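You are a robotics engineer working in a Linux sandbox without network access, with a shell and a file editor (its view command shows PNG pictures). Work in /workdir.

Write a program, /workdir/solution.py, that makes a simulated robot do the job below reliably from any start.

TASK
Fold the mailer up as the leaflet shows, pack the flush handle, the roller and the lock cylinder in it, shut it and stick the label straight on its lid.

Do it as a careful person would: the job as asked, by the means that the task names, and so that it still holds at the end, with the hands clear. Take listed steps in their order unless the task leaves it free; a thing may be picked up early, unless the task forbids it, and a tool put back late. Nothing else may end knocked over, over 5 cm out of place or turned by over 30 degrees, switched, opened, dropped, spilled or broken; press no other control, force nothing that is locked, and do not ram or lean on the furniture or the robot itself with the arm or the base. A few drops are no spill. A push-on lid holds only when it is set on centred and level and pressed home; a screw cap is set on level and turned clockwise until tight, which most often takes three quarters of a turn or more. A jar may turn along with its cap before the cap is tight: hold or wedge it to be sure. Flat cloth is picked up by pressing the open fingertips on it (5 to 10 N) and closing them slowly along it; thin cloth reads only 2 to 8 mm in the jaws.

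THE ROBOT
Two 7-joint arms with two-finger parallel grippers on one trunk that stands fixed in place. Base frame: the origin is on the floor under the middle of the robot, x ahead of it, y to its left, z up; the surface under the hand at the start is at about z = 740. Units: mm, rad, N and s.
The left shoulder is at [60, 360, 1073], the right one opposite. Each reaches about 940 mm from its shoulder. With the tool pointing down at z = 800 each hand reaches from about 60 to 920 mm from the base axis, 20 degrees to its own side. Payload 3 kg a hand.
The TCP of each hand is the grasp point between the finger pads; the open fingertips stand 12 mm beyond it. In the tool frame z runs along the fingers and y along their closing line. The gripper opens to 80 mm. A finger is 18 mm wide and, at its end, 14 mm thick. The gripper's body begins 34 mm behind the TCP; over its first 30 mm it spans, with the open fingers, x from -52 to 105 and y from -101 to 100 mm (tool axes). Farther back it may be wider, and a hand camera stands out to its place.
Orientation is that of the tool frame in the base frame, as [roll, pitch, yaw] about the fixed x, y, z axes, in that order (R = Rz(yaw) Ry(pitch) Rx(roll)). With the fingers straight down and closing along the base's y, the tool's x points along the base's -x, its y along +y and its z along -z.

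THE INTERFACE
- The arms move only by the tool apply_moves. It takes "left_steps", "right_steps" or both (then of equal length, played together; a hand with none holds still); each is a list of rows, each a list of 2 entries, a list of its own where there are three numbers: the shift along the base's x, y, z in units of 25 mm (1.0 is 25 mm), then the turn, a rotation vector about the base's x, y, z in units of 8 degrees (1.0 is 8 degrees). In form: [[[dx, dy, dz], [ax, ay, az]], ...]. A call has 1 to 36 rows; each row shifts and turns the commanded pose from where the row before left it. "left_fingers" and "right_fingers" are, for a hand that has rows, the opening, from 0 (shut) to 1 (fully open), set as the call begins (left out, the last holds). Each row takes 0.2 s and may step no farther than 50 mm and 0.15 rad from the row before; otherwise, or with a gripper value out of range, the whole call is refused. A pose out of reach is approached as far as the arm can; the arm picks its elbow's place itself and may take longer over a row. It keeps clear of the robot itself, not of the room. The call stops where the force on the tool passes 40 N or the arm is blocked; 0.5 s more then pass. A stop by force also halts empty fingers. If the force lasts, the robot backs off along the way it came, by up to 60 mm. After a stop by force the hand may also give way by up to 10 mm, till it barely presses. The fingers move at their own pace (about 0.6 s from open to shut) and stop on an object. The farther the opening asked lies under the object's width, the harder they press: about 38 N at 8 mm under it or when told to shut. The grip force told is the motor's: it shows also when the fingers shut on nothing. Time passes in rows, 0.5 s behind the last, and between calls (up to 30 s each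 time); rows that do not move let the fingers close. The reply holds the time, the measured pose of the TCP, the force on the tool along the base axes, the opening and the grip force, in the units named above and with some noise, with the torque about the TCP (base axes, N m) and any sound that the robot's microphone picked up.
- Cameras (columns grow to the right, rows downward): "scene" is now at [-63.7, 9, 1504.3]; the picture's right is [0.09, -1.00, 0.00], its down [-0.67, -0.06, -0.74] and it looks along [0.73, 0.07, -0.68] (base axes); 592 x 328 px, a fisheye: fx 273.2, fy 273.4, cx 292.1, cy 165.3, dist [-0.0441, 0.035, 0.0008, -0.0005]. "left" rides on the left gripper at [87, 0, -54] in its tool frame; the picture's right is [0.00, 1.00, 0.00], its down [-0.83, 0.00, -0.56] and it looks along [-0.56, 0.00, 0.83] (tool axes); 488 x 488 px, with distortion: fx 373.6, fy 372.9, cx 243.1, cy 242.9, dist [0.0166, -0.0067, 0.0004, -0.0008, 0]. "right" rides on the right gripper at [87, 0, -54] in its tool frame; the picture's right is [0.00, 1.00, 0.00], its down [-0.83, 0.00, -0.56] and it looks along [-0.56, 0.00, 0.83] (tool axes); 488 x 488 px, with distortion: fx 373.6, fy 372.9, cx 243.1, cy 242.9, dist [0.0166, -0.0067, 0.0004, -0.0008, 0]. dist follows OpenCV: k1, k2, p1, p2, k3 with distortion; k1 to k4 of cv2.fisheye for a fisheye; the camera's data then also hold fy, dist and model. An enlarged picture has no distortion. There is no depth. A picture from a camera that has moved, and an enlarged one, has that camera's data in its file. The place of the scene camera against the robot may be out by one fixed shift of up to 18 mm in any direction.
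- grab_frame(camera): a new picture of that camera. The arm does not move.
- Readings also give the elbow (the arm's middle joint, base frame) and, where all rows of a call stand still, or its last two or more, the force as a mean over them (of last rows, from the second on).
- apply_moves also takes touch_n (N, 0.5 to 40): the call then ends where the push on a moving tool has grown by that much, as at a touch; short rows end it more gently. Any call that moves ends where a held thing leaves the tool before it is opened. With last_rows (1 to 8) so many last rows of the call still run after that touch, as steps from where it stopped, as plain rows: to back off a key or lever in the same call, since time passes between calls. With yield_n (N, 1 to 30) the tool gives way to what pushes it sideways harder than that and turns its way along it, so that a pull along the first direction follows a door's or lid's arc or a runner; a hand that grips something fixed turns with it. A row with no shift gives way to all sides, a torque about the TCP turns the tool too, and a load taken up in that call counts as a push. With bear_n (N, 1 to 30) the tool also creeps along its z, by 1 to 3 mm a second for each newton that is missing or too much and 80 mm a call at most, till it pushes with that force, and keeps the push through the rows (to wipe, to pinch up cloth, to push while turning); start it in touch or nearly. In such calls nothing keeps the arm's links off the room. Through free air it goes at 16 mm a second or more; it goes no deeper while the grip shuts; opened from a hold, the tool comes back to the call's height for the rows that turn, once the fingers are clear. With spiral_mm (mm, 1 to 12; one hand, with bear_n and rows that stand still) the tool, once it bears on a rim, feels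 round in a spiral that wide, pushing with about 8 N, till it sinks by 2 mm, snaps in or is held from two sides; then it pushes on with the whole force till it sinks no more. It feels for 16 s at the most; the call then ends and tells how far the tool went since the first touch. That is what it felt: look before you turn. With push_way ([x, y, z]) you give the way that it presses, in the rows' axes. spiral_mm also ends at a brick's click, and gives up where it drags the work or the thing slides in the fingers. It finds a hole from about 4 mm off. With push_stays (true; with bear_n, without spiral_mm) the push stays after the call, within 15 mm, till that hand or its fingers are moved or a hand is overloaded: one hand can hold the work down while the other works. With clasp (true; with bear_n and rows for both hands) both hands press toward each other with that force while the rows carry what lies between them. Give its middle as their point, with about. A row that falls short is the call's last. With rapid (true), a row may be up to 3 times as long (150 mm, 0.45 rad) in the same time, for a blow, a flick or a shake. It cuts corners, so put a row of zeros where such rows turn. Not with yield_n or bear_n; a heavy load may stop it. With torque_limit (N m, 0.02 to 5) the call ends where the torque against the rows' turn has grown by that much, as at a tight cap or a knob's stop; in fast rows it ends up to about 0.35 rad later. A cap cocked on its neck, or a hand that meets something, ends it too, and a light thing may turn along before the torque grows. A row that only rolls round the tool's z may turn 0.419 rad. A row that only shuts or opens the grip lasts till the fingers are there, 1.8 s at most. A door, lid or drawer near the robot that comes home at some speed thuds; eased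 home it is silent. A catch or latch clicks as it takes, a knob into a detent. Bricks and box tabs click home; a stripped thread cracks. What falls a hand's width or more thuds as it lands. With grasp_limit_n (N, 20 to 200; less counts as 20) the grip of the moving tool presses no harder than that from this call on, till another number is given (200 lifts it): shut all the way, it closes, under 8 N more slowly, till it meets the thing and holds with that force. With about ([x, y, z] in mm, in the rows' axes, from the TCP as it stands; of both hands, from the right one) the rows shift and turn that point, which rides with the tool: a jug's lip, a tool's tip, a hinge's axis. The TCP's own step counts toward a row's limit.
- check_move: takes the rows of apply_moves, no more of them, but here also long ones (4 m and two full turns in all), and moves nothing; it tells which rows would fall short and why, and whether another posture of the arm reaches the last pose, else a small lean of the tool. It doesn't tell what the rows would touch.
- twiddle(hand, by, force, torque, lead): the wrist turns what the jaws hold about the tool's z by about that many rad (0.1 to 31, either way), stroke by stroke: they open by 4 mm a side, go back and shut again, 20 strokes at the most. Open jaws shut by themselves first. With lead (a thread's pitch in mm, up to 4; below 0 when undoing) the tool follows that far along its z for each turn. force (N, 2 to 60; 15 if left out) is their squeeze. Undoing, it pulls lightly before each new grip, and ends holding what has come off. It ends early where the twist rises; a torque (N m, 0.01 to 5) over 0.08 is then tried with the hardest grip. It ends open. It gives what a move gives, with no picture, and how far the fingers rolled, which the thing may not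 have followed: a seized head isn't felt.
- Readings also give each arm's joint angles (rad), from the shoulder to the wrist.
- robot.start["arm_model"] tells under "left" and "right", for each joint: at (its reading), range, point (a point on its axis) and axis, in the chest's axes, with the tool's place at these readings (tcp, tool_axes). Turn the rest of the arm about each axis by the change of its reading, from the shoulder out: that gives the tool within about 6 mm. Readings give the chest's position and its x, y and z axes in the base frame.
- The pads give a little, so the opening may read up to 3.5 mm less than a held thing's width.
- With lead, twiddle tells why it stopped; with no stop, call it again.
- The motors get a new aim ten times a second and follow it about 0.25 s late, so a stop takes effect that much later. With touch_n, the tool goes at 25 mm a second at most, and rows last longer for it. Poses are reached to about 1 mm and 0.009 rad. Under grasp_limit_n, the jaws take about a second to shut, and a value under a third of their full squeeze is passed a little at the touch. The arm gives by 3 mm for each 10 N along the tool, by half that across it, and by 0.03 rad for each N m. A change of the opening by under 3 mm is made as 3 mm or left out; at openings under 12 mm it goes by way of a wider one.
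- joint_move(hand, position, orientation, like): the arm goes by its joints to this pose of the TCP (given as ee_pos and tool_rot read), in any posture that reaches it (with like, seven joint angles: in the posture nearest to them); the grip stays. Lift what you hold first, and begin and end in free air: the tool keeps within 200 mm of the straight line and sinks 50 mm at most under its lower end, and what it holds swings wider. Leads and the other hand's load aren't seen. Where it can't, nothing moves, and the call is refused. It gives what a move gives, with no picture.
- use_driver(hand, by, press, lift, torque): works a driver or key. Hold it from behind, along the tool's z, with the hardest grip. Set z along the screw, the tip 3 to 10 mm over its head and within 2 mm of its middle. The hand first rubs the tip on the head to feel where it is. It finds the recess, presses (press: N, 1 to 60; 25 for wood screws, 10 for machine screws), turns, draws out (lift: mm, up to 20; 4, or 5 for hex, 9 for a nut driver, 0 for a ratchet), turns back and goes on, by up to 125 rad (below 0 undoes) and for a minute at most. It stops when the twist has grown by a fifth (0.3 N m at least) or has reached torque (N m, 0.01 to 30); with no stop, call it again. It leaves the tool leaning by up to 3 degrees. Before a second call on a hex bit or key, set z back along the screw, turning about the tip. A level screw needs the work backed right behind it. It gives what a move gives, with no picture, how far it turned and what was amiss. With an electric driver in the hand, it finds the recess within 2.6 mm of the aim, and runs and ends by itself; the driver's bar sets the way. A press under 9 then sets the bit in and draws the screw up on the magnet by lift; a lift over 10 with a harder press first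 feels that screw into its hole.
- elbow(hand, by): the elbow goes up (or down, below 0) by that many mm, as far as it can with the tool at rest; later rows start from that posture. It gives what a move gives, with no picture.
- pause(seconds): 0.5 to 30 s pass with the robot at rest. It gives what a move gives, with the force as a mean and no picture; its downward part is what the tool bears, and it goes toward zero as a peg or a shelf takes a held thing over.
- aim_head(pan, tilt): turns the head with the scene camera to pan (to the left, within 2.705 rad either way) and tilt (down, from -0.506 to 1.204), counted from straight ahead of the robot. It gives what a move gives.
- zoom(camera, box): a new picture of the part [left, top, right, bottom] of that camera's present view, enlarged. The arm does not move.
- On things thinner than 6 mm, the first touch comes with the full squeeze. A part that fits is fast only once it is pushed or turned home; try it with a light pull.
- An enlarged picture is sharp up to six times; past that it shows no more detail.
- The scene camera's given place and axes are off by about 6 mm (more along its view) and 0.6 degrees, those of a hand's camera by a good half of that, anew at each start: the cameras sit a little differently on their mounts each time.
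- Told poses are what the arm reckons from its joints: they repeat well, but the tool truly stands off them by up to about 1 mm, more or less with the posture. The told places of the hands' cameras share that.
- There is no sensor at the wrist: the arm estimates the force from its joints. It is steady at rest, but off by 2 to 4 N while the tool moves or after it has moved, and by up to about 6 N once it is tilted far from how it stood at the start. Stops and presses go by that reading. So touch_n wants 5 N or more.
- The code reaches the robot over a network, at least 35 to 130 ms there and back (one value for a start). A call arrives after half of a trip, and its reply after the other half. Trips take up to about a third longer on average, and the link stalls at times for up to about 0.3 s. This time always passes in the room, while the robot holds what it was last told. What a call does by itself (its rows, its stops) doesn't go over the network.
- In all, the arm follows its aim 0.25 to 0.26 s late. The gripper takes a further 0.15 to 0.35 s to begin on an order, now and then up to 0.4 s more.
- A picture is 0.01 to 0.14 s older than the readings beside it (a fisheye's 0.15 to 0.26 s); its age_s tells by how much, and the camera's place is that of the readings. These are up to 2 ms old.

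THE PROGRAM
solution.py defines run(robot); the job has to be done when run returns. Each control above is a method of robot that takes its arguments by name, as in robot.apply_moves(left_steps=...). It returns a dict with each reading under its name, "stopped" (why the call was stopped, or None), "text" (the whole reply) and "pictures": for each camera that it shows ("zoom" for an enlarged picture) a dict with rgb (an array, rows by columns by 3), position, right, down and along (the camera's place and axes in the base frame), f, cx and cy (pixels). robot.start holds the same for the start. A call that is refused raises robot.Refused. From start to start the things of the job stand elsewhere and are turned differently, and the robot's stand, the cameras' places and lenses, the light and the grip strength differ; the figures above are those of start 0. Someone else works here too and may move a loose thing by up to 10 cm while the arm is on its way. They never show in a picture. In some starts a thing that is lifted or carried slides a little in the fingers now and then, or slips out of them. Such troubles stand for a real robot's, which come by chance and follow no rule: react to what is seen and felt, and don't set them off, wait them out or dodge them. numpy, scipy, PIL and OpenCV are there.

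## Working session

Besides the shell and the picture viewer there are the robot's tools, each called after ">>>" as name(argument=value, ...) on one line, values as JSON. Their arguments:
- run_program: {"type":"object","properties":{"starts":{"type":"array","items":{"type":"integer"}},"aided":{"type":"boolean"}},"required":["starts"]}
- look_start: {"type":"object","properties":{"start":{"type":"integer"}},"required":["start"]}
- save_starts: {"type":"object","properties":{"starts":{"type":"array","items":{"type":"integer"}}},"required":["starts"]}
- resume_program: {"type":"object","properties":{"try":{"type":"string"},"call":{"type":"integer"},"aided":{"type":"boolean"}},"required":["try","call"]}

Start 0 reads:
time: 0.0
left_ee_pos: [538.9, 186.5, 979.6]
left_tool_rot: [-3.142, 0.0, 3.14]
left_force: [0.0, 0.0, 0.0]
left_torque: [0.0, 0.0, 0.0]
left_opening: 79.9
left_finger_force: 0.1
left_joint angles: [0.257, 0.005, 0.089, 2.318, -0.002, 0.819, 0.346]
left_elbow: [139.0, 331.0, 1389.0]
right_ee_pos: [515.2, -236.4, 1000.9]
right_tool_rot: [-3.141, 0.0, -3.141]
right_force: [0.0, 0.0, 0.0]
right_torque: [0.0, 0.0, 0.0]
right_opening: 79.9
right_finger_force: 0.1
right_joint angles: [0.166, -0.134, 0.099, 2.419, 0.017, 0.857, 0.251]
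right_elbow: [97.0, -346.1, 1397.0]
chest position: [0.0, 0.2, 1073.0]
chest axes: [[1.0, -0.0004, 0.0], [0.0004, 1.0, 0.0], [0.0, 0.0, 1.0]]
head pan, tilt: [0.089, 0.744]
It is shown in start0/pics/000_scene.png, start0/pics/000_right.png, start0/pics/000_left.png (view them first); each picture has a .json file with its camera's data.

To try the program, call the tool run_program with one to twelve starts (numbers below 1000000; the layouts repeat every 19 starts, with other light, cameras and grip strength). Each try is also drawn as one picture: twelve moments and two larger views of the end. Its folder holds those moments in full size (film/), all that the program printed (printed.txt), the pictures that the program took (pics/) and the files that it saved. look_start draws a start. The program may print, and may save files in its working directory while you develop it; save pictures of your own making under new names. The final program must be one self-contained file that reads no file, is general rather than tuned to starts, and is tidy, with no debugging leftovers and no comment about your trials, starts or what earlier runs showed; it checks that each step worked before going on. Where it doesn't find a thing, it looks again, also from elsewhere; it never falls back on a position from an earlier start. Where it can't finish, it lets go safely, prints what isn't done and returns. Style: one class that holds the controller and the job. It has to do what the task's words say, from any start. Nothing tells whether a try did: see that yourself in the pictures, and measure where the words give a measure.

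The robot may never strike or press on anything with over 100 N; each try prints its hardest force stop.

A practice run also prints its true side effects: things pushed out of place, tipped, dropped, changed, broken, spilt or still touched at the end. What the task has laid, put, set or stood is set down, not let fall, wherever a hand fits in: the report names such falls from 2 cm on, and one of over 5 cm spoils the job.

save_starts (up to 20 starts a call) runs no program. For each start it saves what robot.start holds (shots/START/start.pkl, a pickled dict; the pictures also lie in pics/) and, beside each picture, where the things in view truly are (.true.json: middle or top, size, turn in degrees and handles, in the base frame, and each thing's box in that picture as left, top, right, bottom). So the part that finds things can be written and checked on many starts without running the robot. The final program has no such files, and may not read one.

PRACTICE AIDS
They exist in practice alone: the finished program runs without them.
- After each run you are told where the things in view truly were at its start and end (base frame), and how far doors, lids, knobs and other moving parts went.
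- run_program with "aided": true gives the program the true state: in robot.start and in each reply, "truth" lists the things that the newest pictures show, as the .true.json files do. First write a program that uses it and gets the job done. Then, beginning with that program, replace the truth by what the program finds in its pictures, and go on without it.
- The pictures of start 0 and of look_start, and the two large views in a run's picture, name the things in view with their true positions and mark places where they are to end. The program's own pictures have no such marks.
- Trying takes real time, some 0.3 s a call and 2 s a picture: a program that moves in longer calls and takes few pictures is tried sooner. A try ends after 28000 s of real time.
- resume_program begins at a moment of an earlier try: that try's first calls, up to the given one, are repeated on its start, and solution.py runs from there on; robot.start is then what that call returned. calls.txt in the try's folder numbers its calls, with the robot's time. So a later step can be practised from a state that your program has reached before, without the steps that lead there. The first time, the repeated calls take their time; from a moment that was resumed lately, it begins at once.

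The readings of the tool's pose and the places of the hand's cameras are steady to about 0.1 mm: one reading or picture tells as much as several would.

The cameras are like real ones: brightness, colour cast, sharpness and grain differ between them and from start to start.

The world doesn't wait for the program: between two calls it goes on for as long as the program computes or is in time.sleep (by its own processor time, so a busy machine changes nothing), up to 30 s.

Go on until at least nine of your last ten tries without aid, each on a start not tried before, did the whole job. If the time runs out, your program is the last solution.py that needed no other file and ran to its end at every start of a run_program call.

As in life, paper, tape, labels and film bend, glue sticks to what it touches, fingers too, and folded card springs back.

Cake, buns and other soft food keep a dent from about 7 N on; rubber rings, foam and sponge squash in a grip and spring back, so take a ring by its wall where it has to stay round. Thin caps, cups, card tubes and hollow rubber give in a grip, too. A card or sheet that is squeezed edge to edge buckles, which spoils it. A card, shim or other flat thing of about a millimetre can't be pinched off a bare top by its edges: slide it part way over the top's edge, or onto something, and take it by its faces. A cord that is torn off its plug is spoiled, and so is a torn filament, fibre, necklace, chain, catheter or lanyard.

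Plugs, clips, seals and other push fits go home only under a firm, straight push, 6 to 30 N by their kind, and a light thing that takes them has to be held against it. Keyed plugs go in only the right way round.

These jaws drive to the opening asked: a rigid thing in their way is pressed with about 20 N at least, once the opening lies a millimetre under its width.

```bash
cd /workdir; ls -laR . | head -50; nproc; free -g; python3 -c "import cv2, scipy, numpy; print(cv2.__version__, scipy.__version__, numpy.__version__)"; pip list 2>/dev/null
```

```text
.:
total 16
drwxr-xr-x  4 agent agent 4096 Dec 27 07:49 .
drwxr-xr-x 22 root  root  4096 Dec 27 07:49 ..
drwxr-xr-x  2 agent agent 4096 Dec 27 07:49 pics
drwxr-xr-x  3 agent agent 4096 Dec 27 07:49 start0

./pics:
total 8
drwxr-xr-x 2 agent agent 4096 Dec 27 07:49 .
drwxr-xr-x 4 agent agent 4096 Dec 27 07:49 ..

./start0:
total 12
drwxr-xr-x 3 agent agent 4096 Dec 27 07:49 .
drwxr-xr-x 4 agent agent 4096 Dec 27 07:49 ..
drwxr-xr-x 2 agent agent 4096 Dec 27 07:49 pics

./start0/pics:
total 928
drwxr-xr-x 2 agent agent   4096 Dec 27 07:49 .
drwxr-xr-x 3 agent agent   4096 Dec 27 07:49 ..
-rw-r--r-- 1 agent agent    272 Jan  1  1970 000_left.json
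-rw-r--r-- 1 agent agent 305340 Jan  1  1970 000_left.png
-rw-r--r-- 1 agent agent    272 Jan  1  1970 000_right.json
-rw-r--r-- 1 agent agent 331006 Jan  1  1970 000_right.png
-rw-r--r-- 1 agent agent    268 Jan  1  1970 000_scene.json
-rw-r--r-- 1 agent agent 290625 Jan  1  1970 000_scene.png
2
               total        used        free      shared  buff/cache   available
Mem:               3           0           3           0           0           3
Swap:              0           0           0
4.12.0 1.16.1 2.3.5
```

View /workdir/start0/pics/000_scene.png

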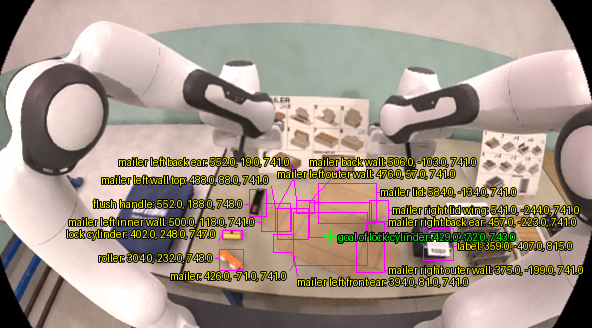

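View /workdir/start0/pics/000_right.png

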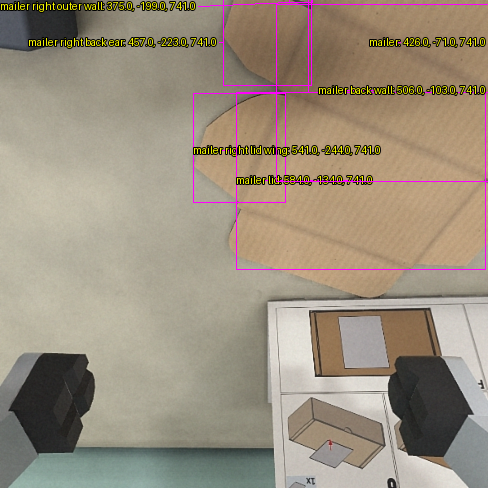

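View /workdir/start0/pics/000_left.png

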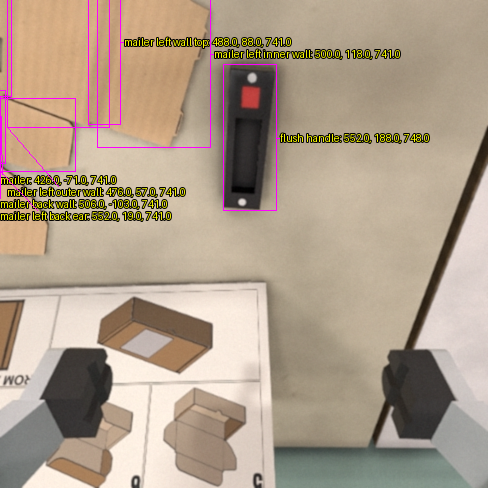

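>>> save_starts(starts=[0,1,2,3,4,5,6,7,8,9,10,11,12,13,14,15,16,17,18])

```text
shots/0: start.pkl, pics/000_scene.true.json, pics/000_right.true.json, pics/000_left.true.json
shots/1: start.pkl, pics/000_scene.true.json, pics/000_right.true.json, pics/000_left.true.json
shots/2: start.pkl, pics/000_scene.true.json, pics/000_right.true.json, pics/000_left.true.json
shots/3: start.pkl, pics/000_scene.true.json, pics/000_right.true.json, pics/000_left.true.json
shots/4: start.pkl, pics/000_scene.true.json, pics/000_right.true.json, pics/000_left.true.json
shots/5: start.pkl, pics/000_scene.true.json, pics/000_right.true.json, pics/000_left.true.json
shots/6: start.pkl, pics/000_scene.true.json, pics/000_right.true.json, pics/000_left.true.json
shots/7: start.pkl, pics/000_scene.true.json, pics/000_right.true.json, pics/000_left.true.json
shots/8: start.pkl, pics/000_scene.true.json, pics/000_right.true.json, pics/000_left.true.json
shots/9: start.pkl, pics/000_scene.true.json, pics/000_right.true.json, pics/000_left.true.json
shots/10: start.pkl, pics/000_scene.true.json, pics/000_right.true.json, pics/000_left.true.json
shots/11: start.pkl, pics/000_scene.true.json, pics/000_right.true.json, pics/000_left.true.json
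shots/12: start.pkl, pics/000_scene.true.json, pics/000_right.true.json, pics/000_left.true.json
shots/13: start.pkl, pics/000_scene.true.json, pics/000_right.true.json, pics/000_left.true.json
shots/14: start.pkl, pics/000_scene.true.json, pics/000_right.true.json, pics/000_left.true.json
shots/15: start.pkl, pics/000_scene.true.json, pics/000_right.true.json, pics/000_left.true.json
shots/16: start.pkl, pics/000_scene.true.json, pics/000_right.true.json, pics/000_left.true.json
shots/17: start.pkl, pics/000_scene.true.json, pics/000_right.true.json, pics/000_left.true.json
shots/18: start.pkl, pics/000_scene.true.json, pics/000_right.true.json, pics/000_left.true.json
```

```bash
cd /workdir; cat start0/pics/*.json; ls -R shots | head -40
```

```text
{"position": [452.1, 186.2, 1033.0], "right": [0.0036, 1.0, -0.0005], "down": [0.826, -0.0027, 0.5637], "along": [0.5637, -0.0024, -0.826], "f": 373.6, "cx": 243.1, "cy": 242.9, "fy": 372.9, "dist": [0.0166, -0.0067, 0.0004, -0.0008, 0], "model": "radial", "age_s": 0.045}{"position": [428.5, -236.2, 1054.4], "right": [0.0008, 1.0, -0.0011], "down": [0.8262, -0.0, 0.5634], "along": [0.5634, -0.0013, -0.8262], "f": 373.6, "cx": 243.1, "cy": 242.9, "fy": 372.9, "dist": [0.0166, -0.0067, 0.0004, -0.0008, 0], "model": "radial", "age_s": 0.052}{"position": [-63.7, 9.0, 1504.3], "right": [0.089, -0.996, 0.0], "down": [-0.6746, -0.0603, -0.7357], "along": [0.7328, 0.0655, -0.6773], "f": 273.2, "cx": 292.1, "cy": 165.3, "fy": 273.4, "dist": [-0.0441, 0.035, 0.0008, -0.0005], "model": "fisheye", "age_s": 0.224}shots:
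0
1
10
11
12
13
14
15
16
17
18
2
3
4
5
6
7
8
9

shots/0:
pics
start.pkl

shots/0/pics:
000_left.json
000_left.png
000_left.true.json
000_right.json
000_right.png
000_right.true.json
000_scene.json
000_scene.png
000_scene.true.json

shots/1:
pics
start.pkl
```

```bash
cd /workdir; cat shots/0/pics/000_scene.true.json; echo; python3 -c "
import pickle
d=pickle.load(open('shots/0/start.pkl','rb'))
for k,v in d.items():
    if k=='pictures':
        for c,p in v.items(): print(c,{a:(b if a!='rgb' else b.shape) for a,b in p.items()})
    else: print(k,':',v)
"
```

```text
{"time_s": 0.0, "things": [{"name": "mailer", "centre": [426.0, -71.0, 741.0], "size": [216.0, 113.0, 3.0], "yaw": -112.0, "tilt": 0, "foot_top_z": [740.0, 743.0], "box": [293, 212, 367, 265]}, {"name": "flush handle", "centre": [552.0, 188.0, 748.0], "size": [110.0, 32.0, 17.0], "yaw": 176.0, "tilt": 0, "foot_top_z": [740.0, 757.0], "box": [249, 189, 266, 216]}, {"name": "mailer inside", "top": [429.0, -72.0, 743.0], "size": [172.0, 86.0], "yaw": -112.0}, {"name": "roller", "centre": [304.0, 232.0, 748.0], "size": [90.0, 31.0, 17.0], "yaw": -121.0, "tilt": 0, "foot_top_z": [740.0, 757.0], "box": [219, 249, 243, 270]}, {"name": "lock cylinder", "centre": [402.0, 248.0, 747.0], "size": [60.0, 32.0, 17.0], "yaw": -85.0, "tilt": 8, "foot_top_z": [737.0, 758.0], "box": [222, 230, 242, 239]}, {"name": "label", "centre": [359.0, -407.0, 815.0], "size": [76.0, 90.0, 0.0], "yaw": -96.0, "tilt": 0, "foot_top_z": [814.0, 816.0], "box": [423, 228, 453, 260]}, {"name": "mailer left inner wall", "centre": [500.0, 118.0, 741.0], "handles": [[508.0, 138.0, 741.0]], "moves": "turns", "axis": [0.93, -0.37, 0.0], "pivot": [489.0, 91.0, 741.0], "now": 0.0, "shut_open": [90.0, 0.0], "box": [261, 203, 290, 231]}, {"name": "mailer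 right lid wing", "centre": [541.0, -244.0, 741.0], "handles": [[545.0, -267.0, 741.0]], "moves": "turns", "axis": [-0.93, 0.37, 0.0], "pivot": [547.0, -223.0, 741.0], "now": 0.0, "shut_open": [90.0, 0.0], "box": [369, 200, 388, 221]}, {"name": "mailer left wall top", "centre": [488.0, 88.0, 741.0], "moves": "turns", "axis": [0.93, -0.37, 0.0], "pivot": [487.0, 85.0, 741.0], "now": 0.0, "shut_open": [90.0, 0.0], "box": [275, 208, 291, 231]}, {"name": "mailer right back ear", "centre": [457.0, -223.0, 741.0], "handles": [[446.0, -240.0, 741.0]], "moves": "turns", "axis": [-0.93, 0.37, 0.0], "pivot": [468.0, -200.0, 741.0], "now": 0.0, "shut_open": [90.0, 0.0], "box": [366, 222, 384, 239]}, {"name": "mailer left outer wall", "centre": [476.0, 57.0, 741.0], "moves": "turns", "axis": [0.93, -0.37, 0.0], "pivot": [465.0, 30.0, 741.0], "now": 0.0, "shut_open": [90.0, 0.0], "box": [277, 208, 308, 239]}, {"name": "mailer lid", "centre": [584.0, -134.0, 741.0], "moves": "turns", "axis": [-0.37, -0.93, 0.0], "pivot": [533.0, -113.0, 741.0], "now": -0.0, "shut_open": [90.0, 0.0], "box": [318, 183, 376, 223]}, {"name": "mailer back wall", "centre": [506.0, -103.0, 741.0], "moves": "turns", "axis": [-0.37, -0.93, 0.0], "pivot": [478.0, -92.0, 741.0], "now": -0.0, "shut_open": [90.0, 0.0], "box": [309, 202, 371, 237]}, {"name": "mailer left back ear", "centre": [552.0, 19.0, 741.0], "handles": [[555.0, 38.0, 741.0]], "moves": "turns", "axis": [0.93, -0.37, 0.0], "pivot": [545.0, -5.0, 741.0], "now": 0.0, "shut_open": [90.0, 0.0], "box": [296, 200, 314, 213]}, {"name": "mailer right outer wall", "centre": [375.0, -199.0, 741.0], "moves": "turns", "axis": [-0.93, 0.37, 0.0], "pivot": [386.0, -172.0, 741.0], "now": 0.0, "shut_open": [90.0, 0.0], "box": [356, 234, 384, 272]}, {"name": "mailer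 left front ear", "centre": [394.0, 81.0, 741.0], "handles": [[405.0, 98.0, 741.0]], "moves": "turns", "axis": [0.93, -0.37, 0.0], "pivot": [383.0, 58.0, 741.0], "now": -0.0, "shut_open": [90.0, 0.0], "box": [273, 234, 293, 252]}]}
stopped : None
text : time: 0.0
left_ee_pos: [538.9, 186.5, 979.6]
left_tool_rot: [-3.142, 0.0, 3.14]
left_force: [0.0, 0.0, 0.0]
left_torque: [0.0, 0.0, 0.0]
left_opening: 79.9
left_finger_force: 0.1
left_joint angles: [0.257, 0.005, 0.089, 2.318, -0.002, 0.819, 0.346]
left_elbow: [139.0, 331.0, 1389.0]
right_ee_pos: [515.2, -236.4, 1000.9]
right_tool_rot: [-3.141, 0.0, -3.141]
right_force: [0.0, 0.0, 0.0]
right_torque: [0.0, 0.0, 0.0]
right_opening: 79.9
right_finger_force: 0.1
right_joint angles: [0.166, -0.134, 0.099, 2.419, 0.017, 0.857, 0.251]
right_elbow: [97.0, -346.1, 1397.0]
chest position: [0.0, 0.2, 1073.0]
chest axes: [[1.0, -0.0004, 0.0], [0.0004, 1.0, 0.0], [0.0, 0.0, 1.0]]
head pan, tilt: [0.089, 0.744]
time : 0.0
left_ee_pos : [538.9, 186.5, 979.6]
left_tool_rot : [-3.142, 0.0, 3.14]
left_force : [0.0, 0.0, 0.0]
left_torque : [0.0, 0.0, 0.0]
left_opening : 79.9
left_finger_force : 0.1
left_joint angles : [0.257, 0.005, 0.089, 2.318, -0.002, 0.819, 0.346]
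left_elbow : [139.0, 331.0, 1389.0]
right_ee_pos : [515.2, -236.4, 1000.9]
right_tool_rot : [-3.141, 0.0, -3.141]
right_force : [0.0, 0.0, 0.0]
right_torque : [0.0, 0.0, 0.0]
right_opening : 79.9
right_finger_force : 0.1
right_joint angles : [0.166, -0.134, 0.099, 2.419, 0.017, 0.857, 0.251]
right_elbow : [97.0, -346.1, 1397.0]
chest position : [0.0, 0.2, 1073.0]
chest axes : [[1.0, -0.0004, 0.0], [0.0004, 1.0, 0.0], [0.0, 0.0, 1.0]]
head pan, tilt : [0.089, 0.744]
scene {'position': array([ -63.7,    9. , 1504.3]), 'right': array([ 0.089, -0.996,  0.   ]), 'down': array([-0.6746, -0.0603, -0.7357]), 'along': array([ 0.7328,  0.0655, -0.6773]), 'f': 273.2, 'cx': 292.1, 'cy': 165.3, 'fy': 273.4, 'dist': array([-0.0441,  0.035 ,  0.0008, -0.0005]), 'model': 'fisheye', 'age_s': 0.224, 'rgb': (328, 592, 3)}
right {'position': array([ 428.5, -236.2, 1054.4]), 'right': array([ 8.0e-04,  1.0e+00, -1.1e-03]), 'down': array([ 0.8262, -0.    ,  0.5634]), 'along': array([ 0.5634, -0.0013, -0.8262]), 'f': 373.6, 'cx': 243.1, 'cy': 242.9, 'fy': 372.9, 'dist': array([ 0.0166, -0.0067,  0.0004, -0.0008,  0.    ]), 'model': 'radial', 'age_s': 0.052, 'rgb': (488, 488, 3)}
left {'position': array([ 452.1,  186.2, 1033. ]), 'right': array([ 3.6e-03,  1.0e+00, -5.0e-04]), 'down': array([ 0.826 , -0.0027,  0.5637]), 'along': array([ 0.5637, -0.0024, -0.826 ]), 'f': 373.6, 'cx': 243.1, 'cy': 242.9, 'fy': 372.9, 'dist': array([ 0.0166, -0.0067,  0.0004, -0.0008,  0.    ]), 'model': 'radial', 'age_s': 0.045, 'rgb': (488, 488, 3)}
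arm_model : {'left': {'at': [0.25744, 0.00541, 0.08988, 2.31745, -0.00122, 0.81838, 0.34645], 'range': [[-2.86234, 2.86234], [-1.72788, 1.72788], [-2.86234, 2.86234], [0.10472, 3.03687], [-2.86234, 2.86234], [-0.57596, 3.12414], [-3.64774, 2.07694]], 'point': [[60.0, 360.0, 0.0], [60.0, 360.0, 0.0], [61.7, 359.6, 316.0], [139.2, 331.5, 315.6], [455.9, 216.8, 113.5], [455.9, 216.8, 113.5], [538.6, 186.8, 6.5]], 'axis': [[0.0, 0.0, -1.0], [0.2546, 0.9671, 0.0], [-0.0052, 0.0014, -1.0], [0.3403, 0.9403, -0.0005], [-0.6866, 0.2488, 0.6832], [0.3411, 0.94, 0.0004], [-0.0005, -0.0003, 1.0]], 'slides': [False, False, False, False, False, False, False], 'tcp': [538.7, 186.8, -93.5], 'tool_axes': [[-1.0, 0.0017, -0.0005], [0.0017, 1.0, 0.0003], [0.0005, 0.0003, -1.0]]}, 'right': {'at': [0.16563, -0.13387, 0.09948, 2.4185, 0.01728, 0.85661, 0.25185], 'range': [[-2.86234, 2.86234], [-1.72788, 1.72788], [-2.86234, 2.86234], [0.10472, 3.03687], [-2.86234, 2.86234], [-0.57596, 3.12414], [-3.64774, 2.07694]], 'point': [[60.0, -360.0, 0.0], [60.0, -360.0, 0.0], [18.4, -367.0, 313.2], [97.3, -345.5, 324.1], [430.2, -258.0, 134.9], [430.2, -258.0, 134.9], [515.3, -236.0, 27.9]], 'axis': [[0.0, 0.0, 1.0], [-0.1649, 0.9863, 0.0], [-0.1316, -0.022, 0.9911], [-0.2611, 0.9652, -0.0132], [0.7315, 0.1889, -0.6552], [-0.2502, 0.9682, -0.0001], [-0.0001, -0.0002, -1.0]], 'slides': [False, False, False, False, False, False, False], 'tcp': [515.3, -236.0, -72.1], 'tool_axes': [[-1.0, -0.001, 0.0001], [-0.001, 1.0, -0.0002], [-0.0001, -0.0002, -1.0]]}}
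```

```bash
cd /workdir; mkdir -p v; python3 -c "
import cv2, numpy as np
for g,rng in enumerate([range(0,6),range(6,12),range(12,19)]):
    ims=[cv2.resize(cv2.imread(f'shots/{i}/pics/000_scene.png')[60:,60:560],None,fx=1.8,fy=1.8,interpolation=cv2.INTER_CUBIC) for i in rng]
    if len(ims)%2: ims.append(ims[0]*0)
    cv2.imwrite(f'v/m{g}.png',np.vstack([np.hstack(ims[i:i+2]) for i in range(0,len(ims),2)]))
"
```

```text
(no output)
```

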